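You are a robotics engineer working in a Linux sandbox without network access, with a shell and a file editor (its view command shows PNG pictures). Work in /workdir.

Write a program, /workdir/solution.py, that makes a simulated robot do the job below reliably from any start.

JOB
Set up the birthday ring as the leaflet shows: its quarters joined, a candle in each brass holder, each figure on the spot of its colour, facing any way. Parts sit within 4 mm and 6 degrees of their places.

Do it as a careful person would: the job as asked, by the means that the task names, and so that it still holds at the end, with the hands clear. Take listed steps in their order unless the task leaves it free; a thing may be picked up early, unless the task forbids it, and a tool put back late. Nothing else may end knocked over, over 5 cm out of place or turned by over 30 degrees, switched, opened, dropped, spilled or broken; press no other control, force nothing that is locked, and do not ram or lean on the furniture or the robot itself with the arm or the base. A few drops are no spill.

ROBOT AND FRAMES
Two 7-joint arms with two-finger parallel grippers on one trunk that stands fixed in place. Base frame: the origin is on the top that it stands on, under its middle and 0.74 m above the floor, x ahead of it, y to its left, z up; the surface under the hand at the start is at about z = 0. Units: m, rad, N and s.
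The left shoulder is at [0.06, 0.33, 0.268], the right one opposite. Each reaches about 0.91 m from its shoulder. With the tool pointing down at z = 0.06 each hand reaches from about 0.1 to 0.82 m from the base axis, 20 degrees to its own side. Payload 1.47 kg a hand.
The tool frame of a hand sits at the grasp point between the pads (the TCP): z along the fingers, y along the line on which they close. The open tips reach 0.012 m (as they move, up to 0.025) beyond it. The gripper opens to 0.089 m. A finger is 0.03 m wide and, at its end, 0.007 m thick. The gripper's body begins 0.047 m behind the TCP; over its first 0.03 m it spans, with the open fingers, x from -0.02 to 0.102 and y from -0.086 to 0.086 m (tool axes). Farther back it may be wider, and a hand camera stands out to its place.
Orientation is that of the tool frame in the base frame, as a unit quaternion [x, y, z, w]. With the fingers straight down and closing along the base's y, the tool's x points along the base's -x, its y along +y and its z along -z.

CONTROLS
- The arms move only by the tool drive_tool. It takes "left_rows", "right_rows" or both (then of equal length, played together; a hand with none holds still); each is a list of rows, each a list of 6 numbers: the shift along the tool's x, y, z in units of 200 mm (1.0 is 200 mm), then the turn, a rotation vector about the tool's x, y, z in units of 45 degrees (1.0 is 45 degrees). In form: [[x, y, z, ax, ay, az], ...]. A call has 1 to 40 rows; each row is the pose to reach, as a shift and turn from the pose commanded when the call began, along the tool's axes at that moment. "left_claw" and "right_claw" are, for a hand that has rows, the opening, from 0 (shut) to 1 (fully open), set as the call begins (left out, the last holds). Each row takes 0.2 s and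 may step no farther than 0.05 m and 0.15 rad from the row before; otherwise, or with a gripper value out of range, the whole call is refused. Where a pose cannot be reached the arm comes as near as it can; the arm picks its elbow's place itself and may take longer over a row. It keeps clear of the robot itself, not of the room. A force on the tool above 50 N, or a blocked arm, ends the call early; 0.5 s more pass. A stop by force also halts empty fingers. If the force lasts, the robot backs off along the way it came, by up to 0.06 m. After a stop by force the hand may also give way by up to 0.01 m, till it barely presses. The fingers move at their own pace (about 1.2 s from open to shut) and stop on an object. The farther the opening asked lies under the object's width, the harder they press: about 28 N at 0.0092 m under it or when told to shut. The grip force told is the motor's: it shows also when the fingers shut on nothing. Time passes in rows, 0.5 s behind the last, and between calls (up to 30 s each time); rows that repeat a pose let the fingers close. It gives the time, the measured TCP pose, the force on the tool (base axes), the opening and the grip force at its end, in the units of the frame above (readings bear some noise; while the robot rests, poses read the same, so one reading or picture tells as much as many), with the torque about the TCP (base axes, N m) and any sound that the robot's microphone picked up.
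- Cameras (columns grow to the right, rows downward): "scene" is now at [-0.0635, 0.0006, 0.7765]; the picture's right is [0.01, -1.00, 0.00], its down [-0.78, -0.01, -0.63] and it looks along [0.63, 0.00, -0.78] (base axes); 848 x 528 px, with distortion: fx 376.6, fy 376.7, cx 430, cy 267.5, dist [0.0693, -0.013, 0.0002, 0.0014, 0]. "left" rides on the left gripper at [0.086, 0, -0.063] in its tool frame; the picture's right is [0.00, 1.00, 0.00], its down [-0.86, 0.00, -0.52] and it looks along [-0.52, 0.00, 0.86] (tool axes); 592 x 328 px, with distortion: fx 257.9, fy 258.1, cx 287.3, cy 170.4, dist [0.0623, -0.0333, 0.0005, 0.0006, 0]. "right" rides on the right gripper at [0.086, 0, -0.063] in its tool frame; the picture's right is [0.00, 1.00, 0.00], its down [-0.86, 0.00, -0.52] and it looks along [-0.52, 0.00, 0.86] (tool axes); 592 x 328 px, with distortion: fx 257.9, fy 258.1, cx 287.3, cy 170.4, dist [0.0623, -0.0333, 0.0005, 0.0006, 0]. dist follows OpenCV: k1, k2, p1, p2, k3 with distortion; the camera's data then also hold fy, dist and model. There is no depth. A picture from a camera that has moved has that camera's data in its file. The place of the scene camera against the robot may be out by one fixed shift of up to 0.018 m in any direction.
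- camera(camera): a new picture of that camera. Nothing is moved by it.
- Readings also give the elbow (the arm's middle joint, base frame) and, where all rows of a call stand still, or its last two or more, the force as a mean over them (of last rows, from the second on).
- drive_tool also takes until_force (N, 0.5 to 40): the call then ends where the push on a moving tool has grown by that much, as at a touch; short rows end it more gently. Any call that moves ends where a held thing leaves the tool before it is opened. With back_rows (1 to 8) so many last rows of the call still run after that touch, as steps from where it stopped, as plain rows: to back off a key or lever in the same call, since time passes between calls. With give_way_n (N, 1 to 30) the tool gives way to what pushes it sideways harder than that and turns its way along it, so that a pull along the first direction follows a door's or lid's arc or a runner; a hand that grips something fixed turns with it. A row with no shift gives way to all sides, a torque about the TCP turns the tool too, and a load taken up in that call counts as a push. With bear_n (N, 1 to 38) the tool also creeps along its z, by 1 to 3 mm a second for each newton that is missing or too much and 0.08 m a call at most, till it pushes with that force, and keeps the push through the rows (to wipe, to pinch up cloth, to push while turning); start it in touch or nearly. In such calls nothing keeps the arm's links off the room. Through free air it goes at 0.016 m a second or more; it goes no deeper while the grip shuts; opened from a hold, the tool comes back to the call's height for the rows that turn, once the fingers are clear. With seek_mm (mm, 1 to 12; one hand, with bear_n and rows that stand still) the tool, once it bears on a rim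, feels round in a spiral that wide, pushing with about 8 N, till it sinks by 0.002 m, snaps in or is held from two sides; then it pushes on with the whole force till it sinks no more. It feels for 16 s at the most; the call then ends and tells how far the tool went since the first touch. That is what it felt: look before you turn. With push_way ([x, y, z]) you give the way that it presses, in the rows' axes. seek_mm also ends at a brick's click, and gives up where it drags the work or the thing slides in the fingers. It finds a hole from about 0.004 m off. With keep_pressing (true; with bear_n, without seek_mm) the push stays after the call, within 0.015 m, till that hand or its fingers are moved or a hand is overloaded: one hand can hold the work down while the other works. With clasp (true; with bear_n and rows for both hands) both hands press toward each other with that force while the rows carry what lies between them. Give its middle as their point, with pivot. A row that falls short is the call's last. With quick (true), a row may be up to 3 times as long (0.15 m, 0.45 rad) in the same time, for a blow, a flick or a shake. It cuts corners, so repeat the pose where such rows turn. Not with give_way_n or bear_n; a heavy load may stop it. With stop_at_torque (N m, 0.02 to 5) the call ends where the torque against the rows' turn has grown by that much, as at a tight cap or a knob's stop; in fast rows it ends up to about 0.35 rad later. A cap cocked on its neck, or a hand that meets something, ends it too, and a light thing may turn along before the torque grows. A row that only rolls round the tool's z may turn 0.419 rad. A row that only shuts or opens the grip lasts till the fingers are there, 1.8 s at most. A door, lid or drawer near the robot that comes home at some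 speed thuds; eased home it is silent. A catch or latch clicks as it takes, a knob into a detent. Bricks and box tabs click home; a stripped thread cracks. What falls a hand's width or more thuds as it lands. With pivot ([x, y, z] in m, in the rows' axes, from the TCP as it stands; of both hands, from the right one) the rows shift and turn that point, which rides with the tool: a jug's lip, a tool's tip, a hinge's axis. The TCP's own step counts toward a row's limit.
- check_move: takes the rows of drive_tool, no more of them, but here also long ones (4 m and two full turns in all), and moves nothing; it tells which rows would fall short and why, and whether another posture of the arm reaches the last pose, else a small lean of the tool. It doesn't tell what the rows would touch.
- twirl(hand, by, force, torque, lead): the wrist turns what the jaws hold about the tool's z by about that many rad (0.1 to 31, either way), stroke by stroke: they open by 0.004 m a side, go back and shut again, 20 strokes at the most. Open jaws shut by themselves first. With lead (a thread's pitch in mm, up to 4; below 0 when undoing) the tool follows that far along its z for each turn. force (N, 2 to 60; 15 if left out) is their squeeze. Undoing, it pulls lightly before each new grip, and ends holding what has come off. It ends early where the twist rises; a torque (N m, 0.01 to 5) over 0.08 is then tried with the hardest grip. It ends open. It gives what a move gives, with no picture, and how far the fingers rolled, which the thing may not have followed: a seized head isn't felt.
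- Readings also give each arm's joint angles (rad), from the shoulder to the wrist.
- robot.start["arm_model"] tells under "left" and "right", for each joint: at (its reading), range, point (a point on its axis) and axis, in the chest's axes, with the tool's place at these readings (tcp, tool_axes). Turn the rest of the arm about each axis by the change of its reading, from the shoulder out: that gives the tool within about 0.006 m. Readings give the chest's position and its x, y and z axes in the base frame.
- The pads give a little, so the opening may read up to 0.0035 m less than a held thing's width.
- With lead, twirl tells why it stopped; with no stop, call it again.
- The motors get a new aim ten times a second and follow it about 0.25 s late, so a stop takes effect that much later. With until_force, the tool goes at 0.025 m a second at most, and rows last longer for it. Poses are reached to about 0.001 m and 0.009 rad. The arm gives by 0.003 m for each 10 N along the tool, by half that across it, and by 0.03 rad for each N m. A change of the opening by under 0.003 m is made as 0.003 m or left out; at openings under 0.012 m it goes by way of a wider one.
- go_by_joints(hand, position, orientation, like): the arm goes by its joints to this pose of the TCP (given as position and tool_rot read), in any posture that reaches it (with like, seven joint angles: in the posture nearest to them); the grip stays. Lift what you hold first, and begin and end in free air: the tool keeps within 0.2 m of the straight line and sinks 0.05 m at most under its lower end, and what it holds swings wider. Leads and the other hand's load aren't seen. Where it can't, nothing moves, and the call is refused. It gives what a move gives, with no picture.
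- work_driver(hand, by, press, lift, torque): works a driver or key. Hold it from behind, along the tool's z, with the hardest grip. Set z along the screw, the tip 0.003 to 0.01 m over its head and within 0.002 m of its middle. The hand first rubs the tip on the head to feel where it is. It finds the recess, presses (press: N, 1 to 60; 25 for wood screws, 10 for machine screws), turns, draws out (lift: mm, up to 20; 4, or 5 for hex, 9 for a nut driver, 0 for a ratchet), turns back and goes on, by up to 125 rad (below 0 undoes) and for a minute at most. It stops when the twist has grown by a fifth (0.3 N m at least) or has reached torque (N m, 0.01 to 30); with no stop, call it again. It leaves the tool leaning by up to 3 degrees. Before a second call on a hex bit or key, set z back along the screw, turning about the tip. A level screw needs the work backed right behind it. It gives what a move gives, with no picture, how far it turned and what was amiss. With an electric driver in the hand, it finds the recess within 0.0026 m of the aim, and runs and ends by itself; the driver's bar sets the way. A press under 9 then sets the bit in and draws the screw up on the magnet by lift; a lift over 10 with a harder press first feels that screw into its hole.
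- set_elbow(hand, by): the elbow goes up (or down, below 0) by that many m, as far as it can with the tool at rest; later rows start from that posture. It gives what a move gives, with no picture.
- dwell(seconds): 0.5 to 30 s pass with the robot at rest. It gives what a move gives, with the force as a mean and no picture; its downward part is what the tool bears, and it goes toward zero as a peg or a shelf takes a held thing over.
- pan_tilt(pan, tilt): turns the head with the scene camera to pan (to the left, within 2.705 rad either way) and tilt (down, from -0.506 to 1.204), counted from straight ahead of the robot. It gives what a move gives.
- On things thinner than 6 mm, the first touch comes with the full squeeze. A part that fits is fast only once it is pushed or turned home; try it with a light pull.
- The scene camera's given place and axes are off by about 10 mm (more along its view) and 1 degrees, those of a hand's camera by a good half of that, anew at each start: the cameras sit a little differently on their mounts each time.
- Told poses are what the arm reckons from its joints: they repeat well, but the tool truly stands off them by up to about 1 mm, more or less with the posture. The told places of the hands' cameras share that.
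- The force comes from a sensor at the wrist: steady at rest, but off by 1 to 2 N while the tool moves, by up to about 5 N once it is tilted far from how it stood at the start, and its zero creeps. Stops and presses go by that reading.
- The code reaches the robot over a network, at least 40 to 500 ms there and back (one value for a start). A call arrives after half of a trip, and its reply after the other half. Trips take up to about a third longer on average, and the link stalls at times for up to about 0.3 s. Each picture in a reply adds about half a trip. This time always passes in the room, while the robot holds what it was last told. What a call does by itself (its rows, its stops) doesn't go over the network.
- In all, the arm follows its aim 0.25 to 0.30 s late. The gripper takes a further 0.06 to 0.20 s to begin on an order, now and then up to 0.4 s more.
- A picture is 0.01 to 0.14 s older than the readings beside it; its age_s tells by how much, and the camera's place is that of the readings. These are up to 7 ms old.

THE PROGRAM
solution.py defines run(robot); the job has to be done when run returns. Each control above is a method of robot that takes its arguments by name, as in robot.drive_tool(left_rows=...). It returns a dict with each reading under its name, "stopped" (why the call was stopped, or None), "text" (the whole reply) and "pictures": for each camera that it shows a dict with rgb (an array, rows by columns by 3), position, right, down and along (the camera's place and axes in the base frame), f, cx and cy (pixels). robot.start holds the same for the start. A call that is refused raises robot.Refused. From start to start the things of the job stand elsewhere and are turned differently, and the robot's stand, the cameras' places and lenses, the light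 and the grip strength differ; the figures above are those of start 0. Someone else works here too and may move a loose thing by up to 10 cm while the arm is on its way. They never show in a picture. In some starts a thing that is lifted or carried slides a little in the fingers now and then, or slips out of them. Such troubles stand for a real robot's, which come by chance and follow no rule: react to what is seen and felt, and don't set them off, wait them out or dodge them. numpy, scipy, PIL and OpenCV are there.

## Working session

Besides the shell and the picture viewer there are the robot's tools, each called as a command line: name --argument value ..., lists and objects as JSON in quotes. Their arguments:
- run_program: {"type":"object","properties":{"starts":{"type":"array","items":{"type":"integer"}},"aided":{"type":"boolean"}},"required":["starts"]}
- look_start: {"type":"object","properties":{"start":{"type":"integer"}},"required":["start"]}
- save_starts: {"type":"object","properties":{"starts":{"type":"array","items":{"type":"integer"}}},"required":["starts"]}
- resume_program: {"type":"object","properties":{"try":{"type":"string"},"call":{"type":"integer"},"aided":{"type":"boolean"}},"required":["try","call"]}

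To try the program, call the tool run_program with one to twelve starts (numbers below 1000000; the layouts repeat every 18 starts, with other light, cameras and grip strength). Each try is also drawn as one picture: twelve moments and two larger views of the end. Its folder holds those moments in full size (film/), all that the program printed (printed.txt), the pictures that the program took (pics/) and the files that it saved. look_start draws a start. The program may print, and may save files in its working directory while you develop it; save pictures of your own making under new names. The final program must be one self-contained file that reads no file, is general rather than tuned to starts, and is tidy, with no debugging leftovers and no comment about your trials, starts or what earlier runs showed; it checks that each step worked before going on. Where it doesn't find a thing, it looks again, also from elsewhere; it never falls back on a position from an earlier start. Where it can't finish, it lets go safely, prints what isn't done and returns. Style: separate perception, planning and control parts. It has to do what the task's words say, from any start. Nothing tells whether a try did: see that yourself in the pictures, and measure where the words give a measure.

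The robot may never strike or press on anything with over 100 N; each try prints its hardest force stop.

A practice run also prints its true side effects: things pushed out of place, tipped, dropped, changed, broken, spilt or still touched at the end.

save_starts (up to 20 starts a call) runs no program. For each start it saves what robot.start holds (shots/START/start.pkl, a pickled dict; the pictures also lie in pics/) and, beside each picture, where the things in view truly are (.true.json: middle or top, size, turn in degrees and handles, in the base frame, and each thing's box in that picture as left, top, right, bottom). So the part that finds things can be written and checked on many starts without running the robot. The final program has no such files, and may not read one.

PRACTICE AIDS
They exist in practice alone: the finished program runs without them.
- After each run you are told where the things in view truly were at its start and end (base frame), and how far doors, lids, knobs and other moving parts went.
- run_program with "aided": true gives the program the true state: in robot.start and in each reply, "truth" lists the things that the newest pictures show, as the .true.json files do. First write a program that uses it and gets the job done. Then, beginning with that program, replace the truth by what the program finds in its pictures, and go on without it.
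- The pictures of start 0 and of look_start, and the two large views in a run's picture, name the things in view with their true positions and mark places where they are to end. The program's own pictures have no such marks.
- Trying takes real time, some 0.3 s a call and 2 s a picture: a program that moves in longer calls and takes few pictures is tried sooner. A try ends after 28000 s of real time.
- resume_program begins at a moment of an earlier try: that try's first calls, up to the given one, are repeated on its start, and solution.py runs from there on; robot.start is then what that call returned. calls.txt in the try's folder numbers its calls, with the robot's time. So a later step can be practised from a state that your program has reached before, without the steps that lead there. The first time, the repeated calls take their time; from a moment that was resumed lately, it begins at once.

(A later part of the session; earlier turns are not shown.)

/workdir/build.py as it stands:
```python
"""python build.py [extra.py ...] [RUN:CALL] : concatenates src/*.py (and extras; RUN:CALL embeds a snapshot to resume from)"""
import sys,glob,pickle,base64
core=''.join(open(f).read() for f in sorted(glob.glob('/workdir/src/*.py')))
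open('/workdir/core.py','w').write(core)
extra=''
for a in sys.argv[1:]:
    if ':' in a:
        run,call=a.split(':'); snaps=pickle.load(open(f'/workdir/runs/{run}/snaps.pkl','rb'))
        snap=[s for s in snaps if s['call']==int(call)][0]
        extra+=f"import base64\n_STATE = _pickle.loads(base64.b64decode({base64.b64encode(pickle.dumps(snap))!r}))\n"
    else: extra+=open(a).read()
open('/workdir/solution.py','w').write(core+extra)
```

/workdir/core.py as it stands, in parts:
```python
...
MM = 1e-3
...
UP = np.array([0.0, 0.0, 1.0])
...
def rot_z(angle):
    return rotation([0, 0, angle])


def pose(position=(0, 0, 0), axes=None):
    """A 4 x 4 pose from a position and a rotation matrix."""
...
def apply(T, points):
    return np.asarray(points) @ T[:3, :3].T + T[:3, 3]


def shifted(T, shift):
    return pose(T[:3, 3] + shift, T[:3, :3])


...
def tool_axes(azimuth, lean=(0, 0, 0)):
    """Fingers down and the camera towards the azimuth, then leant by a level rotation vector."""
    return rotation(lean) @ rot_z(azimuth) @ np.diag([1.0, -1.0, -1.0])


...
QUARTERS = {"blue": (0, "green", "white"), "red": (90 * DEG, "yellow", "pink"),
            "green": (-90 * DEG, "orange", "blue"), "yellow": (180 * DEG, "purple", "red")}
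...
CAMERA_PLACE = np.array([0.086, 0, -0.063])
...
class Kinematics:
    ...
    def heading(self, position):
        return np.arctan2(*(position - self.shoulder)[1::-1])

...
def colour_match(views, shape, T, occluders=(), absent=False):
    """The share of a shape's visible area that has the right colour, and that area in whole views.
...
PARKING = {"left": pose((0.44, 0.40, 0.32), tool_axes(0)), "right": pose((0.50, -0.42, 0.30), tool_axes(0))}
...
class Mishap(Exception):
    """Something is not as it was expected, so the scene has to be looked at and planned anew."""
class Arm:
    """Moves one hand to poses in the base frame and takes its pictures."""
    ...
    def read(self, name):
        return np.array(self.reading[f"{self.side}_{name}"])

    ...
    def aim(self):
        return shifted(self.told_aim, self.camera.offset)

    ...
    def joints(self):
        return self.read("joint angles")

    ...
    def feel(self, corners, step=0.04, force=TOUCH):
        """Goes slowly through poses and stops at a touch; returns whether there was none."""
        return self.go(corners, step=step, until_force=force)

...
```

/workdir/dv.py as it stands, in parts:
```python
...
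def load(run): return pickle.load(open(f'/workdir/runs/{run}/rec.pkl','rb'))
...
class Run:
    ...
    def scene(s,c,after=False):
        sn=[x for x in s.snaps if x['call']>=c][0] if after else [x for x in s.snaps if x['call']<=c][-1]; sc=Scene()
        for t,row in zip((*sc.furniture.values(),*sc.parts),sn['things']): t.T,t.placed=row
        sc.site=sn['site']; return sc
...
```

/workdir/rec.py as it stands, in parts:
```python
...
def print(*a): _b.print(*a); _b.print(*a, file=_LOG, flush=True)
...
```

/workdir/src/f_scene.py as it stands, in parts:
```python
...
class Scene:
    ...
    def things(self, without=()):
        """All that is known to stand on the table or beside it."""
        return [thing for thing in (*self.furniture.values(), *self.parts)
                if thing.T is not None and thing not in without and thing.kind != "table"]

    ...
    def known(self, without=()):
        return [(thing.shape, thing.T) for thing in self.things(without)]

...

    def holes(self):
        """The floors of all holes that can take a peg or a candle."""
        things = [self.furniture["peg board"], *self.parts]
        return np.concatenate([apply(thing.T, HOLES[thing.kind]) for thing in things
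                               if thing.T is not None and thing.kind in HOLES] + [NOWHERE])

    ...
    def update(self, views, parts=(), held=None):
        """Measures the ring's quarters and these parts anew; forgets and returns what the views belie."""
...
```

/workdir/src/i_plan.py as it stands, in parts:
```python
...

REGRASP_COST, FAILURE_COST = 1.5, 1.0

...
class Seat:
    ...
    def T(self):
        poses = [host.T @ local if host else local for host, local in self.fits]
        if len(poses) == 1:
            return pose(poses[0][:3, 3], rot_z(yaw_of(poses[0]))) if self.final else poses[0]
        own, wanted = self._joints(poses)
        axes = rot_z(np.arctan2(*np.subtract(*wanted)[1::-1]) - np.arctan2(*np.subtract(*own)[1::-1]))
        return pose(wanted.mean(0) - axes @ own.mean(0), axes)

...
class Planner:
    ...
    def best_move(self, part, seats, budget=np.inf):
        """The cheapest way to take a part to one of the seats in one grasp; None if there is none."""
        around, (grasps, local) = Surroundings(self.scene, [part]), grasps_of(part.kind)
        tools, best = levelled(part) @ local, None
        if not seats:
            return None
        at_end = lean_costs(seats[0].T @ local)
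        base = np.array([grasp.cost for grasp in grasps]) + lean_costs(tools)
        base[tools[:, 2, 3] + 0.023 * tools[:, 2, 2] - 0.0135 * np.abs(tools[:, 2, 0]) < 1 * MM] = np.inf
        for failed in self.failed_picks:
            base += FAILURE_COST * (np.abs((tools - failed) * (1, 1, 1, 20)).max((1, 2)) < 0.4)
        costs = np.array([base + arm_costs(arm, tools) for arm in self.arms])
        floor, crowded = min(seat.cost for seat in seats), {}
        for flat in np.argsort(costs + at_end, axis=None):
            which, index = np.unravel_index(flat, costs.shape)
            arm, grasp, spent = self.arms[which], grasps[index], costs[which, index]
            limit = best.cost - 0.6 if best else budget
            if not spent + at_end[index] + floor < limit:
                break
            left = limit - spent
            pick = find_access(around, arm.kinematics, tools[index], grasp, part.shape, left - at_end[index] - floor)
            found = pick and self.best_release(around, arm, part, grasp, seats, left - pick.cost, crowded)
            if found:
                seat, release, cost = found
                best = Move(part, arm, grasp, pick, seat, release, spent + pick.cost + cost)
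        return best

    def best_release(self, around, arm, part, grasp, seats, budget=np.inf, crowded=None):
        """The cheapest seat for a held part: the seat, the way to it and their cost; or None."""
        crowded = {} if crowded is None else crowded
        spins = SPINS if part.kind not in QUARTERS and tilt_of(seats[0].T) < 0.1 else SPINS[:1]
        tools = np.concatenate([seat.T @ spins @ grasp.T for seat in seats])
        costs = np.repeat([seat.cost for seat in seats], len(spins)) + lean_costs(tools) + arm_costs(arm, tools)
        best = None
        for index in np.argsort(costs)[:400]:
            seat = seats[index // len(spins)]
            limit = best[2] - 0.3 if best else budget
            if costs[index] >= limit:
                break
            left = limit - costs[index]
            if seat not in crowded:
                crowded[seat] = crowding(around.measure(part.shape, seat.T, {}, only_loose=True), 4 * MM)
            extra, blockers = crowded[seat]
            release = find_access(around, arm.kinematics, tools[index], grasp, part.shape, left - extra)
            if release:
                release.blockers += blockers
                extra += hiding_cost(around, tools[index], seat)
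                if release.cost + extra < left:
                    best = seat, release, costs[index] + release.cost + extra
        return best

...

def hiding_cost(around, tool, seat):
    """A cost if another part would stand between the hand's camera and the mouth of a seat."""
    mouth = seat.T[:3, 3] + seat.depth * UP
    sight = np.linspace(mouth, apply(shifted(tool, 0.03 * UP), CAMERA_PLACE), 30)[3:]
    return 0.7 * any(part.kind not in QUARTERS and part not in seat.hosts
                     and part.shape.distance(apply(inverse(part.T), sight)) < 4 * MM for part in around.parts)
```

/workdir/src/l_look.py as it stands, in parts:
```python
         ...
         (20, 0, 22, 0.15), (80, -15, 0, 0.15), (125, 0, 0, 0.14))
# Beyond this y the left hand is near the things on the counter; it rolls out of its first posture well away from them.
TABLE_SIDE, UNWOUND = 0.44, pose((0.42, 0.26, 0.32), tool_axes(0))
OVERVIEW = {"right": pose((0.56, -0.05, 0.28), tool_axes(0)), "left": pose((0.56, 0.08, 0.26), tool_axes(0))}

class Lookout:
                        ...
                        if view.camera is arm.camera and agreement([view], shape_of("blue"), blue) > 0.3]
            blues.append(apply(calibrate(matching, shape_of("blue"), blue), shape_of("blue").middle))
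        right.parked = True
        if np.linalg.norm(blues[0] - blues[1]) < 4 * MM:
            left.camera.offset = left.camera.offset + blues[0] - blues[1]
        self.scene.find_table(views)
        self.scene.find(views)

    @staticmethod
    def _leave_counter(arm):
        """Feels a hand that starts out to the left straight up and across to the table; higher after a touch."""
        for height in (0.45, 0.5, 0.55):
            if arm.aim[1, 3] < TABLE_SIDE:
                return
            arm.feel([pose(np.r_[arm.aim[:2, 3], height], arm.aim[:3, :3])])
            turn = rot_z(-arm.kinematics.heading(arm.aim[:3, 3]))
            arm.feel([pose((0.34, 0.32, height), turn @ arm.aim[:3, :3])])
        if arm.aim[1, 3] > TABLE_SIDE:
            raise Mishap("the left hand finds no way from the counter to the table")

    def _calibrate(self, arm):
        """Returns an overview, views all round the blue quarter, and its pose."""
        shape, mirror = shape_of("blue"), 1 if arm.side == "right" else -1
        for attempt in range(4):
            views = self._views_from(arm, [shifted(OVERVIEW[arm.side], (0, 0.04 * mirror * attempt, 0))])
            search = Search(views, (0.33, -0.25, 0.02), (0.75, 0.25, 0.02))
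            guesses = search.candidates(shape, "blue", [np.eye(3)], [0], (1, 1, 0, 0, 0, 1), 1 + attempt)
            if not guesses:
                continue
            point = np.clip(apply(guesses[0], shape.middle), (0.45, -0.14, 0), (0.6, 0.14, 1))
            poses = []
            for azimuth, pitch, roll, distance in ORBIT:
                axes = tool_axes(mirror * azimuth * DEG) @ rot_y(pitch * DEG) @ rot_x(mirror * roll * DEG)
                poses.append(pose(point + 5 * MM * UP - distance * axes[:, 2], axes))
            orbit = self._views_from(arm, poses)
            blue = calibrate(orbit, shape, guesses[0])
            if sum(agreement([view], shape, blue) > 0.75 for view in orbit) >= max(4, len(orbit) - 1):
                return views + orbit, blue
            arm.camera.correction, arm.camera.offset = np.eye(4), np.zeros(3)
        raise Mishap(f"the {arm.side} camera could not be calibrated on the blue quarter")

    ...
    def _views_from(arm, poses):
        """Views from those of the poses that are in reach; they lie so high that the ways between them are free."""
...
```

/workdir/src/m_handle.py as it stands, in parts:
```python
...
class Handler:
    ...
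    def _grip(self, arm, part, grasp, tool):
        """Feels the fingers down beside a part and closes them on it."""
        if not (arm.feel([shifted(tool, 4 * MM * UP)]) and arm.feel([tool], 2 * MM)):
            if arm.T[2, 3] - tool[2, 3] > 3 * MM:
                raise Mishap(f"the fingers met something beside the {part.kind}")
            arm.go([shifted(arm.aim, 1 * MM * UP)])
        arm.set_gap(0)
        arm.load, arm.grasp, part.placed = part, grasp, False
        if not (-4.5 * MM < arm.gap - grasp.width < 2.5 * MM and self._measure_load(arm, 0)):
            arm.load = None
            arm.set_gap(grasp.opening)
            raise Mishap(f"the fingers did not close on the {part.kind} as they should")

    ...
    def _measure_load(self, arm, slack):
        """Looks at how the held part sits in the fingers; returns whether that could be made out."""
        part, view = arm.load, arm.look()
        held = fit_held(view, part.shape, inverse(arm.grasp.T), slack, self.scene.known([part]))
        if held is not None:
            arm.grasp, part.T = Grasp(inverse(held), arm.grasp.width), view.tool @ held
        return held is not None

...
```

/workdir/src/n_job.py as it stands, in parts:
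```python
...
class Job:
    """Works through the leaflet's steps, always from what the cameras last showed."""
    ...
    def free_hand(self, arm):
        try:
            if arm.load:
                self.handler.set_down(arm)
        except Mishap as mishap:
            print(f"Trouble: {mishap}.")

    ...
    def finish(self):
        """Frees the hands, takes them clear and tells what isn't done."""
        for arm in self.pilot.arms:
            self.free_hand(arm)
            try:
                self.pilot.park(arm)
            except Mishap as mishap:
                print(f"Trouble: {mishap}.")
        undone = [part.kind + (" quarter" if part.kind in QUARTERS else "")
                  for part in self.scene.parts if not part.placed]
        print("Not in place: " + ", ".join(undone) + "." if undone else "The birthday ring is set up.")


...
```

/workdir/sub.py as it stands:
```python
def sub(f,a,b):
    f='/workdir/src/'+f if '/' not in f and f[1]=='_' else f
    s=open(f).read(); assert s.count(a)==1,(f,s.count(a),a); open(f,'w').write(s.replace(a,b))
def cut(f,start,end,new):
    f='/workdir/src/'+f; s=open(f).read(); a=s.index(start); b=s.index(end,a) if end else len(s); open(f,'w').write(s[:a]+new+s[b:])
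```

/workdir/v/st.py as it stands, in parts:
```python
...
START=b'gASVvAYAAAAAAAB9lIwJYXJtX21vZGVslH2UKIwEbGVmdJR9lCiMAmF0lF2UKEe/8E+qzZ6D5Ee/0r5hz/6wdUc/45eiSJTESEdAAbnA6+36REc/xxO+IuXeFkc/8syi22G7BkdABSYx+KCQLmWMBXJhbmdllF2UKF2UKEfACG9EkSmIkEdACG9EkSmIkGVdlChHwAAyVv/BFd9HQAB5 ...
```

View /workdir/v/a.png

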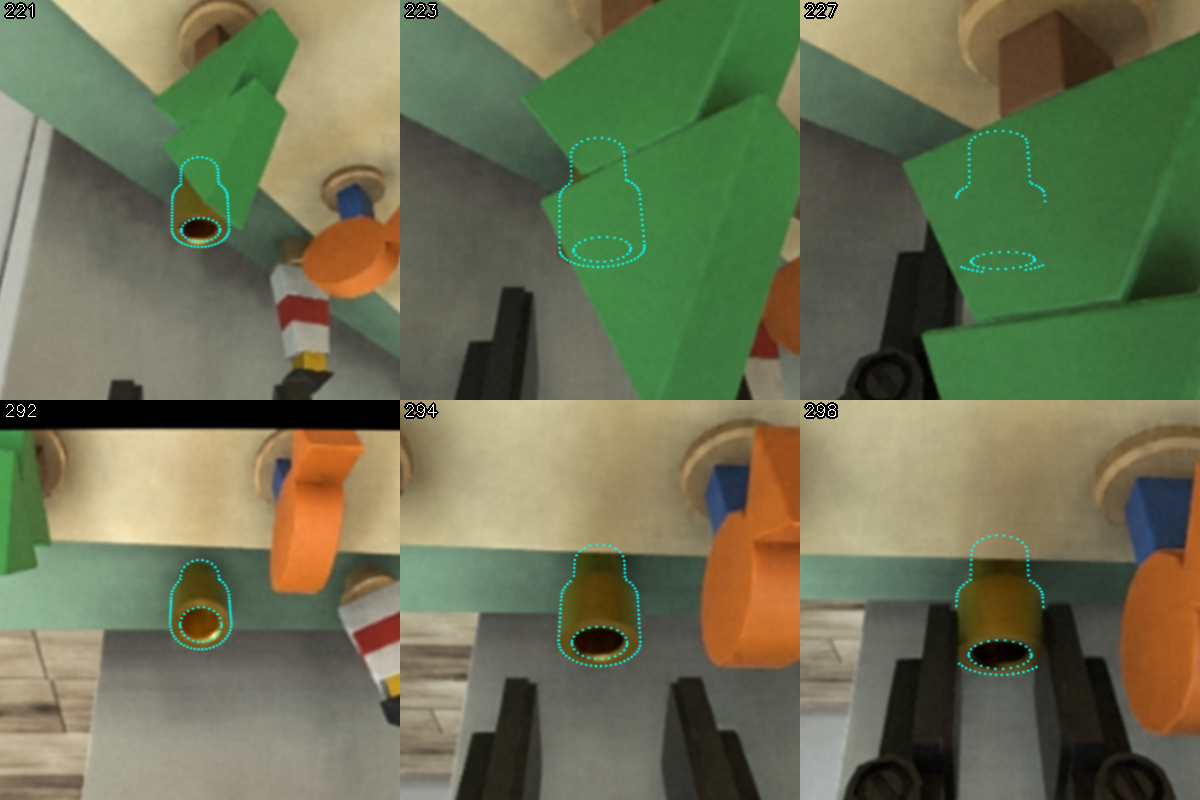

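```bash
cd /workdir && python - <<'E'
from sub import *
cut('src/l_look.py','''    @staticmethod
    def _leave_counter(arm):''','''    def _calibrate(self, arm):''','''    @staticmethod
    def _leave_counter(arm):
        """Feels a hand that starts out to the left into a free lane, up it and across to the table."""
        if arm.aim[1, 3] < TABLE_SIDE:
            return
        for x, height in LANES:
            (own_x, y, z), axes = arm.aim[:3, 3], arm.aim[:3, :3]
            if not arm.feel([pose((x, y, min(z + abs(x - own_x), height)), axes)], 0.02):
                continue
            arm.feel([pose((x, y, height), axes)])
            turn = rot_z(-arm.kinematics.heading(arm.aim[:3, 3]))
            if arm.aim[2, 3] > height - 0.08 and arm.feel([pose((x, 0.32, height), turn @ axes)]):
                return
        raise Mishap("the left hand finds no way from the counter to the table")

''')
sub('src/l_look.py','''# Beyond this y the left hand is near the things on the counter; it rolls out of its first posture well away from them.
TABLE_SIDE, UNWOUND = 0.44, pose((0.42, 0.26, 0.32), tool_axes(0))
''','''# Beyond this y the left hand is among the things on the counter. The lanes, as x and z,
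# lead out between the coffee mill and the nutcracker.
TABLE_SIDE, LANES = 0.44, ((0.335, 0.43), (0.37, 0.46), (0.30, 0.49), (0.335, 0.52))
# Where the left hand rolls out of its first posture, well away from the counter.
UNWOUND = pose((0.42, 0.26, 0.32), tool_axes(0))
''')
sub('src/n_job.py','''        for arm in self.pilot.arms:
            self.free_hand(arm)
''','''        for arm in self.pilot.arms if self.scene.things() else ():
            self.free_hand(arm)
''')
sub('src/m_handle.py','''        if not (-4.5 * MM < arm.gap - grasp.width < 2.5 * MM and self._measure_load(arm, 0)):
''','''        if not (-4.5 * MM < arm.gap - grasp.width < 2.5 * MM
                and (self._measure_load(arm, 0) or self.scene.hides(part, arm.view))):
''')
sub('src/f_scene.py','''    def holes(self):''','''    def hides(self, part, view):
        """Whether other things keep most of a part from a view."""
        return colour_match([view], part.shape, part.T, self.known([part]))[1] < 0.2

    def holes(self):''')
sub('src/i_plan.py','''def hiding_cost(around, tool, seat):
    """A cost if another part would stand between the hand's camera and the mouth of a seat."""
    mouth = seat.T[:3, 3] + seat.depth * UP
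    sight = np.linspace(mouth, apply(shifted(tool, 0.03 * UP), CAMERA_PLACE), 30)[3:]
    return 0.7 * any(part.kind not in QUARTERS and part not in seat.hosts
''','''def hiding_cost(around, tool, point, hosts=()):
    """A cost if a part other than the hosts would stand between a point and the camera of a hand above a pose."""
    sight = np.linspace(point, apply(shifted(tool, 0.03 * UP), CAMERA_PLACE), 30)[3:]
    return 0.7 * any(part.kind not in QUARTERS and part not in hosts
''')
sub('src/i_plan.py','''                extra += hiding_cost(around, tools[index], seat)
''','''                extra += hiding_cost(around, tools[index], seat.T[:3, 3] + seat.depth * UP, seat.hosts)
''')
sub('src/i_plan.py','''            found = pick and self.best_release(around, arm, part, grasp, seats, left - pick.cost, crowded)
''','''            if not pick:
                continue
            pick.cost += hiding_cost(around, tools[index], part.middle)
            found = self.best_release(around, arm, part, grasp, seats, left - pick.cost, crowded)
''')
sub('src/i_plan.py','REGRASP_COST, FAILURE_COST = 1.5, 1.0','REGRASP_COST, FAILURE_COST = 1.5, 1.5')
E
cat > x_exit.py <<'E'


def run(robot):
    import pickle
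    st = pickle.loads(base64.b64decode(START))
    robot.start.update({k: v for k, v in st.items() if k not in robot.start})
    job = Job(robot); left = job.pilot.left
    old = Arm._note
    def note(a, r, g):
        ok = old(a, r, g); print(a.T[:3, 3].round(3), a.joints.round(2), a.read("elbow"), a.read("ft_force"), r["stopped"]); return ok
    Arm._note = note
    job.lookout._leave_counter(left)
    job.lookout._views_from(left, [UNWOUND, PARKING["left"]])
E
python - <<'E'
import pickle,base64
st=pickle.load(open('/workdir/shots/915/start.pkl','rb'))
open('/workdir/v/st.py','w').write(f"\nimport base64\nSTART={base64.b64encode(pickle.dumps({'arm_model':st['arm_model']}))!r}\n")
E
python build.py v/st.py x_exit.py && python -c "import solution"
```

```text
Traceback (most recent call last):
  File "<stdin>", line 2, in <module>
  File "/workdir/sub.py", line 5, in cut
    f='/workdir/src/'+f; s=open(f).read(); a=s.index(start); b=s.index(end,a) if end else len(s); open(f,'w').write(s[:a]+new+s[b:])
                           ~~~~^^^
FileNotFoundError: [Errno 2] No such file or directory: '/workdir/src/src/l_look.py'
```

resume_program --try "019_start915" --call 0

```text
refused: call: 1 to 6 in that try
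```

resume_program --try "016_start52" --call 0

```text
refused: call: 1 to 1299 in that try
```

```bash
cd /workdir && cat sub.py && python - <<'E'
from sub import *
cut('l_look.py','''    @staticmethod
    def _leave_counter(arm):''','''    def _calibrate(self, arm):''','''    @staticmethod
    def _leave_counter(arm):
        """Feels a hand that starts out to the left into a free lane, up it and across to the table."""
        if arm.aim[1, 3] < TABLE_SIDE:
            return
        for x, height in LANES:
            (own_x, y, z), axes = arm.aim[:3, 3], arm.aim[:3, :3]
            if not arm.feel([pose((x, y, min(z + abs(x - own_x), height)), axes)], 0.02):
                continue
            arm.feel([pose((x, y, height), axes)])
            turn = rot_z(-arm.kinematics.heading(arm.aim[:3, 3]))
            if arm.aim[2, 3] > height - 0.08 and arm.feel([pose((x, 0.32, height), turn @ axes)]):
                return
        raise Mishap("the left hand finds no way from the counter to the table")

''')
sub('src/l_look.py','''# Beyond this y the left hand is near the things on the counter; it rolls out of its first posture well away from them.
TABLE_SIDE, UNWOUND = 0.44, pose((0.42, 0.26, 0.32), tool_axes(0))
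''','''# Beyond this y the left hand is among the things on the counter. The lanes, as x and z,
# lead out between the coffee mill and the nutcracker.
TABLE_SIDE, LANES = 0.44, ((0.335, 0.43), (0.37, 0.46), (0.30, 0.49), (0.335, 0.52))
# Where the left hand rolls out of its first posture, well away from the counter.
UNWOUND = pose((0.42, 0.26, 0.32), tool_axes(0))
''')
sub('src/n_job.py','''        for arm in self.pilot.arms:
            self.free_hand(arm)
''','''        for arm in self.pilot.arms if self.scene.things() else ():
            self.free_hand(arm)
''')
sub('src/m_handle.py','''        if not (-4.5 * MM < arm.gap - grasp.width < 2.5 * MM and self._measure_load(arm, 0)):
''','''        if not (-4.5 * MM < arm.gap - grasp.width < 2.5 * MM
                and (self._measure_load(arm, 0) or self.scene.hides(part, arm.view))):
''')
sub('src/f_scene.py','''    def holes(self):''','''    def hides(self, part, view):
        """Whether other things keep most of a part from a view."""
        return colour_match([view], part.shape, part.T, self.known([part]))[1] < 0.2

    def holes(self):''')
sub('src/i_plan.py','''def hiding_cost(around, tool, seat):
    """A cost if another part would stand between the hand's camera and the mouth of a seat."""
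    mouth = seat.T[:3, 3] + seat.depth * UP
    sight = np.linspace(mouth, apply(shifted(tool, 0.03 * UP), CAMERA_PLACE), 30)[3:]
    return 0.7 * any(part.kind not in QUARTERS and part not in seat.hosts
''','''def hiding_cost(around, tool, point, hosts=()):
    """A cost if a part other than the hosts would stand between a point and the camera of a hand above a pose."""
    sight = np.linspace(point, apply(shifted(tool, 0.03 * UP), CAMERA_PLACE), 30)[3:]
    return 0.7 * any(part.kind not in QUARTERS and part not in hosts
''')
sub('src/i_plan.py','''                extra += hiding_cost(around, tools[index], seat)
''','''                extra += hiding_cost(around, tools[index], seat.T[:3, 3] + seat.depth * UP, seat.hosts)
''')
sub('src/i_plan.py','''            found = pick and self.best_release(around, arm, part, grasp, seats, left - pick.cost, crowded)
''','''            if not pick:
                continue
            pick.cost += hiding_cost(around, tools[index], part.middle)
            found = self.best_release(around, arm, part, grasp, seats, left - pick.cost, crowded)
''')
sub('src/i_plan.py','REGRASP_COST, FAILURE_COST = 1.5, 1.0','REGRASP_COST, FAILURE_COST = 1.5, 1.5')
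E
grep -n "LANES\|hides\|hiding_cost" src/*.py; python build.py v/st.py x_exit.py && python -c "import solution"
```

```text
def sub(f,a,b):
    f='/workdir/src/'+f if '/' not in f and f[1]=='_' else f
    s=open(f).read(); assert s.count(a)==1,(f,s.count(a),a); open(f,'w').write(s.replace(a,b))
def cut(f,start,end,new):
    f='/workdir/src/'+f; s=open(f).read(); a=s.index(start); b=s.index(end,a) if end else len(s); open(f,'w').write(s[:a]+new+s[b:])
src/f_scene.py:73:    def hides(self, part, view):
src/i_plan.py:169:            pick.cost += hiding_cost(around, tools[index], part.middle)
src/i_plan.py:195:                extra += hiding_cost(around, tools[index], seat.T[:3, 3] + seat.depth * UP, seat.hosts)
src/i_plan.py:308:def hiding_cost(around, tool, point, hosts=()):
src/l_look.py:18:TABLE_SIDE, LANES = 0.44, ((0.335, 0.43), (0.37, 0.46), (0.30, 0.49), (0.335, 0.52))
src/l_look.py:53:        for x, height in LANES:
src/m_handle.py:55:                and (self._measure_load(arm, 0) or self.scene.hides(part, arm.view))):
```

resume_program --try "019_start915" --call 1

```text
start 915: the program ran to its end; ended at 32 s after 7 calls; force stops 0; side effects: none; picture: runs/021_start915/film.png
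truly, at the start (base frame, m): blue ring quarter middle [0.473, -0.002, 0.01], turned -127.0 degrees; green ring quarter middle [0.669, -0.278, 0.019], turned 91.0 degrees; yellow ring quarter middle [0.474, -0.28, 0.019], turned 91.0 degrees; red ring quarter middle [0.562, -0.224, 0.019], turned -90.0 degrees; brass candle holder middle [0.671, 0.192, 0.021], turned 90.0 degrees; beeswax candle middle [0.449, 0.192, 0.05], turned 90.0 degrees; brass candle holder middle [0.671, 0.254, 0.021], turned 90.0 degrees; beeswax candle middle [0.449, 0.254, 0.05], turned 90.0 degrees; brass candle holder middle [0.671, 0.316, 0.021], turned 90.0 degrees; beeswax candle middle [0.449, 0.316, 0.05], turned 90.0 degrees; brass candle holder middle [0.641, 0.414, 0.015], turned -74.0 degrees; beeswax candle middle [0.449, 0.378, 0.05], turned 90.0 degrees; wooden number four middle [0.716, 0.222, 0.036], turned 109.0 degrees; wooden sailing boat middle [0.597, 0.192, 0.042], turned 90.0 degrees; wooden fish middle [0.443, 0.418, 0.026], turned -176.0 degrees; wooden lighthouse middle [0.597, 0.316, 0.044], turned 90.0 degrees
truly, at the end (base frame, m): blue ring quarter middle [0.473, -0.002, 0.01], turned -127.0 degrees; green ring quarter middle [0.669, -0.278, 0.019], turned 91.0 degrees; yellow ring quarter middle [0.474, -0.28, 0.019], turned 91.0 degrees; red ring quarter middle [0.562, -0.224, 0.019], turned -90.0 degrees; brass candle holder middle [0.671, 0.192, 0.021], turned 90.0 degrees; beeswax candle middle [0.449, 0.192, 0.05], turned 90.0 degrees; brass candle holder middle [0.671, 0.254, 0.021], turned 90.0 degrees; beeswax candle middle [0.449, 0.254, 0.05], turned 90.0 degrees; brass candle holder middle [0.671, 0.316, 0.021], turned 90.0 degrees;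 beeswax candle middle [0.449, 0.316, 0.05], turned 90.0 degrees; brass candle holder middle [0.641, 0.414, 0.015], turned -74.0 degrees; beeswax candle middle [0.449, 0.378, 0.05], turned 90.0 degrees; wooden number four middle [0.716, 0.222, 0.036], turned 109.0 degrees; wooden sailing boat middle [0.597, 0.192, 0.042], turned 90.0 degrees; wooden fish middle [0.443, 0.418, 0.026], turned -176.0 degrees; wooden lighthouse middle [0.597, 0.316, 0.044], turned 90.0 degrees
[0.335 0.669 0.347] [-0.59 -0.15 -0.27  1.85 -0.04  1.43  2.29] [0.0578 0.346  0.5648] [ 0.  -0.1  0. ] None
[0.335 0.669 0.43 ] [-0.59 -0.09 -0.28  1.55 -0.02  1.68  2.27] [0.073 0.356 0.564] [ 0.  -0.1 -0.1] None
[0.336 0.32  0.429] [-0.26 -0.62  0.17  2.    0.1   1.76  2.16] [-0.0609  0.2887  0.537 ] [-0.1  0.2  0.2] None
[0.42  0.26  0.319] [ 0.2  -0.38 -0.01  2.15 -0.    1.37  0.2 ] [0.0021 0.3419 0.56  ] [0.1 0.2 0.2] None
[0.44  0.399 0.32 ] [-0.19 -0.31  0.    2.1   0.    1.36 -0.18] [0.0209 0.3219 0.5631] [0.  0.2 0.1] None
```

```bash
cd /workdir && python build.py rec.py && python -c "import solution" && cp -r src bak/src7
```

```text
(no output)
```

run_program --starts '[52,57,62,65,68,69]'

```text
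start 52: the program ran to its end; ended at 1381 s after 644 calls; force stops 0; side effects: br holder3 on the floor; picture: runs/022_start52/film.png
truly, at the start (base frame, m): blue ring quarter middle [0.469, 0.016, 0.01], turned 178.0 degrees; green ring quarter middle [0.686, -0.279, 0.019], turned -105.0 degrees; yellow ring quarter middle [0.433, -0.257, 0.019], turned 73.0 degrees; red ring quarter middle [0.56, -0.283, 0.019], turned 90.0 degrees; brass candle holder middle [0.711, 0.284, 0.015], turned 44.0 degrees; beeswax candle middle [0.449, 0.192, 0.05], turned 90.0 degrees; brass candle holder middle [0.715, 0.221, 0.015], turned -49.0 degrees; beeswax candle middle [0.449, 0.254, 0.05], turned 90.0 degrees; brass candle holder middle [0.714, 0.36, 0.015], turned -14.0 degrees; beeswax candle middle [0.449, 0.316, 0.05], turned 90.0 degrees; brass candle holder middle [0.631, 0.432, 0.01], turned 41.0 degrees; beeswax candle middle [0.449, 0.378, 0.05], turned 90.0 degrees; wooden number four middle [0.523, 0.254, 0.042], turned 90.0 degrees; wooden sailing boat middle [0.597, 0.192, 0.042], turned 90.0 degrees; wooden fish middle [0.523, 0.378, 0.032], turned 90.0 degrees; wooden lighthouse middle [0.566, 0.414, 0.038], turned 156.0 degrees
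truly, at the end (base frame, m): blue ring quarter middle [0.584, 0.001, 0.01], turned -90.0 degrees; green ring quarter middle [0.487, -0.097, 0.01], turned 180.0 degrees; yellow ring quarter middle [0.388, 0.001, 0.01], turned 90.0 degrees; red ring quarter middle [0.485, 0.099, 0.01], turned 0.0 degrees; brass candle holder middle [0.376, 0.001, 0.022], turned 38.0 degrees; beeswax candle middle [0.375, 0.001, 0.067], turned 58.0 degrees; brass candle holder middle [0.487, -0.11, 0.022], turned 66.0 degrees; beeswax candle middle [0.487, -0.11, 0.067], turned 59.0 degrees; brass candle holder middle [0.597, 0.001, 0.022], turned -30.0 degrees; beeswax candle middle [0.597, 0.001, 0.067], turned 64.0 degrees; beeswax candle middle [0.449, 0.378, 0.05], turned 90.0 degrees; wooden number four middle [0.391, -0.054, 0.043], turned 135.0 degrees; wooden sailing boat middle [0.541, -0.095, 0.043], turned 135.0 degrees; wooden fish middle [0.432, -0.095, 0.033], turned 135.0 degrees; wooden lighthouse middle [0.582, 0.056, 0.045], turned -135.0 degrees; wooden star middle [0.541, 0.096, 0.041], turned 151.0 degrees
Trouble: the holder slipped out of the fingers.
Trouble: the left hand was stopped on its way.
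Not in place: holder, candle.
645 calls, 214 pictures, 1853s real, cpu 118s

start 57: the program ran to its end; ended at 986 s after 463 calls; force stops 0; side effects: none; picture: runs/022_start57/film.png
truly, at the start (base frame, m): blue ring quarter middle [0.487, 0.004, 0.01], turned -39.0 degrees; green ring quarter middle [0.716, -0.167, 0.019], turned -108.0 degrees; yellow ring quarter middle [0.455, -0.204, 0.019], turned 89.0 degrees; red ring quarter middle [0.56, -0.278, 0.019], turned 88.0 degrees; brass candle holder middle [0.658, 0.169, 0.021], turned 91.0 degrees; beeswax candle middle [0.436, 0.166, 0.05], turned 91.0 degrees; brass candle holder middle [0.657, 0.231, 0.021], turned 91.0 degrees; beeswax candle middle [0.435, 0.228, 0.05], turned 91.0 degrees; brass candle holder middle [0.712, 0.414, 0.015], turned -152.0 degrees; beeswax candle middle [0.434, 0.29, 0.05], turned 91.0 degrees; brass candle holder middle [0.712, 0.353, 0.015], turned -84.0 degrees; beeswax candle middle [0.433, 0.352, 0.05], turned 91.0 degrees; wooden number four middle [0.509, 0.229, 0.042], turned 91.0 degrees; wooden sailing boat middle [0.584, 0.168, 0.042], turned 91.0 degrees; wooden fish middle [0.507, 0.353, 0.032], turned 91.0 degrees; wooden lighthouse middle [0.582, 0.292, 0.044], turned 91.0 degrees
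truly, at the end (base frame, m): blue ring quarter middle [0.548, 0.072, 0.01], turned -30.0 degrees; green ring quarter middle [0.585, -0.061, 0.01], turned -120.0 degrees; yellow ring quarter middle [0.451, -0.097, 0.01], turned 151.0 degrees; red ring quarter middle [0.414, 0.035, 0.01], turned 60.0 degrees; brass candle holder middle [0.596, -0.067, 0.022], turned 83.0 degrees; beeswax candle middle [0.445, -0.108, 0.067], turned 64.0 degrees; brass candle holder middle [0.554, 0.083, 0.022], turned 146.0 degrees; beeswax candle middle [0.554, 0.083, 0.067], turned 77.0 degrees; brass candle holder middle [0.445, -0.107, 0.022], turned 98.0 degrees; beeswax candle middle [0.595, -0.067, 0.067], turned 68.0 degrees; brass candle holder middle [0.404, 0.041, 0.022], turned -136.0 degrees; beeswax candle middle [0.404, 0.041, 0.067], turned 41.0 degrees; wooden number four middle [0.5, -0.122, 0.043], turned 136.0 degrees; wooden sailing boat middle [0.61, -0.012, 0.043], turned 151.0 degrees; wooden fish middle [0.556, -0.108, 0.033], turned 136.0 degrees; wooden lighthouse middle [0.499, 0.098, 0.045], turned 151.0 degrees
Trouble: the red is not where it was.
The birthday ring is set up.
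464 calls, 142 pictures, 1467s real, cpu 70s

start 62: the program ran to its end; ended at 1947 s after 977 calls; force stops 0; side effects: none; picture: runs/022_start62/film.png
truly, at the start (base frame, m): blue ring quarter middle [0.463, 0.03, 0.01], turned -142.0 degrees; green ring quarter middle [0.633, -0.219, 0.019], turned 92.0 degrees; yellow ring quarter middle [0.438, -0.226, 0.019], turned 92.0 degrees; red ring quarter middle [0.536, -0.222, 0.019], turned 92.0 degrees; brass candle holder middle [0.712, 0.199, 0.015], turned -92.0 degrees; beeswax candle middle [0.449, 0.192, 0.05], turned 90.0 degrees; brass candle holder middle [0.67, 0.192, 0.02], turned -101.0 degrees; beeswax candle middle [0.449, 0.254, 0.05], turned 90.0 degrees; brass candle holder middle [0.714, 0.35, 0.015], turned 164.0 degrees; beeswax candle middle [0.449, 0.316, 0.05], turned 90.0 degrees; brass candle holder middle [0.671, 0.378, 0.021], turned 90.0 degrees; beeswax candle middle [0.449, 0.378, 0.05], turned 90.0 degrees; wooden number four middle [0.523, 0.254, 0.042], turned 90.0 degrees; wooden sailing boat middle [0.597, 0.192, 0.042], turned 90.0 degrees; wooden fish middle [0.523, 0.378, 0.032], turned 90.0 degrees; wooden lighthouse middle [0.597, 0.316, 0.044], turned 90.0 degrees
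truly, at the end (base frame, m): blue ring quarter middle [0.517, 0.08, 0.01], turned -50.0 degrees; green ring quarter middle [0.506, -0.058, 0.015], turned -140.0 degrees; yellow ring quarter middle [0.368, -0.047, 0.015], turned 130.0 degrees; red ring quarter middle [0.379, 0.091, 0.01], turned 40.0 degrees; brass candle holder middle [0.372, 0.1, 0.022], turned -129.0 degrees; beeswax candle middle [0.372, 0.1, 0.067], turned 78.0 degrees; brass candle holder middle [0.514, -0.067, 0.027], turned -133.0 degrees; beeswax candle middle [0.356, -0.052, 0.072], turned 56.0 degrees; brass candle holder middle [0.526, 0.088, 0.022], turned 123.0 degrees; beeswax candle middle [0.526, 0.088, 0.067], turned 60.0 degrees; brass candle holder middle [0.358, -0.054, 0.027], turned -36.0 degrees; beeswax candle middle [0.514, -0.063, 0.073], turned 43.0 degrees; wooden number four middle [0.404, -0.086, 0.051], turned 131.0 degrees; wooden sailing boat middle [0.546, -0.018, 0.044], turned 146.0 degrees; wooden fish middle [0.463, -0.09, 0.041], turned 131.0 degrees; wooden lighthouse middle [0.479, 0.12, 0.045], turned 160.0 degrees
Trouble: the green does not go in.
Trouble: the green does not go in.
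Trouble: the green does not go in.
Trouble: the green does not go in.
Trouble: the green does not go in.
The birthday ring is set up.
978 calls, 274 pictures, 2783s real, cpu 125s

start 65: the program ran to its end; ended at 998 s after 473 calls; force stops 0; side effects: none; picture: runs/022_start65/film.png
truly, at the start (base frame, m): blue ring quarter middle [0.471, 0.019, 0.01], turned 81.0 degrees; green ring quarter middle [0.683, -0.235, 0.019], turned 91.0 degrees; yellow ring quarter middle [0.449, -0.279, 0.019], turned 89.0 degrees; red ring quarter middle [0.547, -0.28, 0.019], turned 89.0 degrees; brass candle holder middle [0.647, 0.138, 0.01], turned 169.0 degrees; beeswax candle middle [0.449, 0.192, 0.05], turned 90.0 degrees; brass candle holder middle [0.715, 0.228, 0.015], turned 14.0 degrees; beeswax candle middle [0.449, 0.254, 0.05], turned 90.0 degrees; brass candle holder middle [0.701, 0.418, 0.015], turned 0.0 degrees; beeswax candle middle [0.449, 0.316, 0.05], turned 90.0 degrees; brass candle holder middle [0.607, 0.419, 0.015], turned -120.0 degrees; beeswax candle middle [0.449, 0.378, 0.05], turned 90.0 degrees; wooden number four middle [0.406, 0.418, 0.036], turned 130.0 degrees; wooden sailing boat middle [0.713, 0.176, 0.036], turned -92.0 degrees; wooden fish middle [0.523, 0.378, 0.032], turned 90.0 degrees; wooden lighthouse middle [0.715, 0.329, 0.038], turned -114.0 degrees
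truly, at the end (base frame, m): blue ring quarter middle [0.596, 0.005, 0.01], turned -90.0 degrees; green ring quarter middle [0.499, -0.093, 0.01], turned -180.0 degrees; yellow ring quarter middle [0.4, 0.004, 0.01], turned 90.0 degrees; red ring quarter middle [0.499, 0.102, 0.01], turned 0.0 degrees; brass candle holder middle [0.609, 0.005, 0.022], turned -103.0 degrees; beeswax candle middle [0.609, 0.005, 0.067], turned 66.0 degrees; brass candle holder middle [0.499, -0.106, 0.022], turned -24.0 degrees; beeswax candle middle [0.387, 0.004, 0.067], turned 55.0 degrees; brass candle holder middle [0.388, 0.004, 0.022], turned -52.0 degrees; beeswax candle middle [0.499, -0.106, 0.067], turned 52.0 degrees; brass candle holder middle [0.499, 0.115, 0.022], turned -115.0 degrees; beeswax candle middle [0.499, 0.115, 0.067], turned 50.0 degrees; wooden number four middle [0.402, -0.051, 0.043], turned 105.0 degrees; wooden sailing boat middle [0.554, -0.091, 0.043], turned -44.0 degrees; wooden fish middle [0.443, -0.091, 0.033], turned 135.0 degrees; wooden lighthouse middle [0.594, 0.06, 0.045], turned 150.0 degrees
The birthday ring is set up.
474 calls, 141 pictures, 1540s real, cpu 71s

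start 68: the program ran to its end; ended at 927 s after 461 calls; force stops 0; side effects: none; picture: runs/022_start68/film.png
truly, at the start (base frame, m): blue ring quarter middle [0.454, 0.036, 0.01], turned -139.0 degrees; green ring quarter middle [0.652, -0.28, 0.019], turned 86.0 degrees; yellow ring quarter middle [0.427, -0.228, 0.019], turned -117.0 degrees; red ring quarter middle [0.555, -0.274, 0.019], turned 86.0 degrees; brass candle holder middle [0.713, 0.236, 0.015], turned 119.0 degrees; beeswax candle middle [0.449, 0.192, 0.05], turned 90.0 degrees; brass candle holder middle [0.716, 0.285, 0.015], turned -143.0 degrees; beeswax candle middle [0.449, 0.254, 0.05], turned 90.0 degrees; brass candle holder middle [0.671, 0.316, 0.021], turned 90.0 degrees; beeswax candle middle [0.449, 0.316, 0.05], turned 90.0 degrees; brass candle holder middle [0.715, 0.406, 0.015], turned 44.0 degrees; beeswax candle middle [0.449, 0.378, 0.05], turned 90.0 degrees; wooden number four middle [0.523, 0.254, 0.042], turned 90.0 degrees; wooden sailing boat middle [0.597, 0.192, 0.042], turned 90.0 degrees; wooden fish middle [0.523, 0.378, 0.032], turned 90.0 degrees; wooden lighthouse middle [0.597, 0.316, 0.044], turned 90.0 degrees
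truly, at the end (base frame, m): blue ring quarter middle [0.559, 0.066, 0.01], turned -46.0 degrees; green ring quarter middle [0.559, -0.073, 0.01], turned -135.0 degrees; yellow ring quarter middle [0.422, -0.073, 0.01], turned 134.0 degrees; red ring quarter middle [0.422, 0.066, 0.01], turned 45.0 degrees; brass candle holder middle [0.413, 0.075, 0.022], turned 69.0 degrees; beeswax candle middle [0.414, -0.082, 0.067], turned 71.0 degrees; brass candle holder middle [0.569, 0.074, 0.022], turned -166.0 degrees; beeswax candle middle [0.569, 0.074, 0.067], turned 73.0 degrees; brass candle holder middle [0.413, -0.082, 0.022], turned -24.0 degrees; beeswax candle middle [0.568, -0.081, 0.067], turned 47.0 degrees; brass candle holder middle [0.569, -0.082, 0.022], turned -22.0 degrees; beeswax candle middle [0.413, 0.075, 0.067], turned 54.0 degrees; wooden number four middle [0.462, -0.111, 0.043], turned 135.0 degrees; wooden sailing boat middle [0.596, -0.032, 0.043], turned 150.0 degrees; wooden fish middle [0.519, -0.11, 0.033], turned 135.0 degrees; wooden lighthouse middle [0.519, 0.103, 0.045], turned 149.0 degrees
The birthday ring is set up.
462 calls, 138 pictures, 1426s real, cpu 66s

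start 69: the program ran to its end; ended at 969 s after 472 calls; force stops 0; side effects: none; picture: runs/022_start69/film.png
truly, at the start (base frame, m): blue ring quarter middle [0.473, -0.002, 0.01], turned -127.0 degrees; green ring quarter middle [0.669, -0.278, 0.019], turned 91.0 degrees; yellow ring quarter middle [0.474, -0.28, 0.019], turned 91.0 degrees; red ring quarter middle [0.562, -0.224, 0.019], turned -90.0 degrees; brass candle holder middle [0.671, 0.192, 0.021], turned 90.0 degrees; beeswax candle middle [0.449, 0.192, 0.05], turned 90.0 degrees; brass candle holder middle [0.671, 0.254, 0.021], turned 90.0 degrees; beeswax candle middle [0.449, 0.254, 0.05], turned 90.0 degrees; brass candle holder middle [0.671, 0.316, 0.021], turned 90.0 degrees; beeswax candle middle [0.449, 0.316, 0.05], turned 90.0 degrees; brass candle holder middle [0.641, 0.414, 0.015], turned -74.0 degrees; beeswax candle middle [0.449, 0.378, 0.05], turned 90.0 degrees; wooden number four middle [0.716, 0.222, 0.036], turned 109.0 degrees; wooden sailing boat middle [0.597, 0.192, 0.042], turned 90.0 degrees; wooden fish middle [0.443, 0.418, 0.026], turned -176.0 degrees; wooden lighthouse middle [0.597, 0.316, 0.044], turned 90.0 degrees
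truly, at the end (base frame, m): blue ring quarter middle [0.581, 0.02, 0.01], turned -76.0 degrees; green ring quarter middle [0.512, -0.1, 0.01], turned -165.0 degrees; yellow ring quarter middle [0.392, -0.031, 0.01], turned 105.0 degrees; red ring quarter middle [0.462, 0.088, 0.01], turned 15.0 degrees; brass candle holder middle [0.594, 0.022, 0.022], turned 112.0 degrees; beeswax candle middle [0.593, 0.022, 0.067], turned 78.0 degrees; brass candle holder middle [0.459, 0.1, 0.022], turned 37.0 degrees; beeswax candle middle [0.459, 0.1, 0.067], turned 65.0 degrees; brass candle holder middle [0.514, -0.112, 0.022], turned 26.0 degrees; beeswax candle middle [0.381, -0.034, 0.067], turned 40.0 degrees; brass candle holder middle [0.381, -0.035, 0.022], turned 6.0 degrees; beeswax candle middle [0.514, -0.112, 0.067], turned 37.0 degrees; wooden number four middle [0.409, -0.084, 0.043], turned 135.0 degrees; wooden sailing boat middle [0.564, -0.084, 0.043], turned 135.0 degrees; wooden fish middle [0.458, -0.111, 0.033], turned -90.0 degrees; wooden lighthouse middle [0.565, 0.072, 0.045], turned 149.0 degrees
The birthday ring is set up.
473 calls, 141 pictures, 1448s real, cpu 67s
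```

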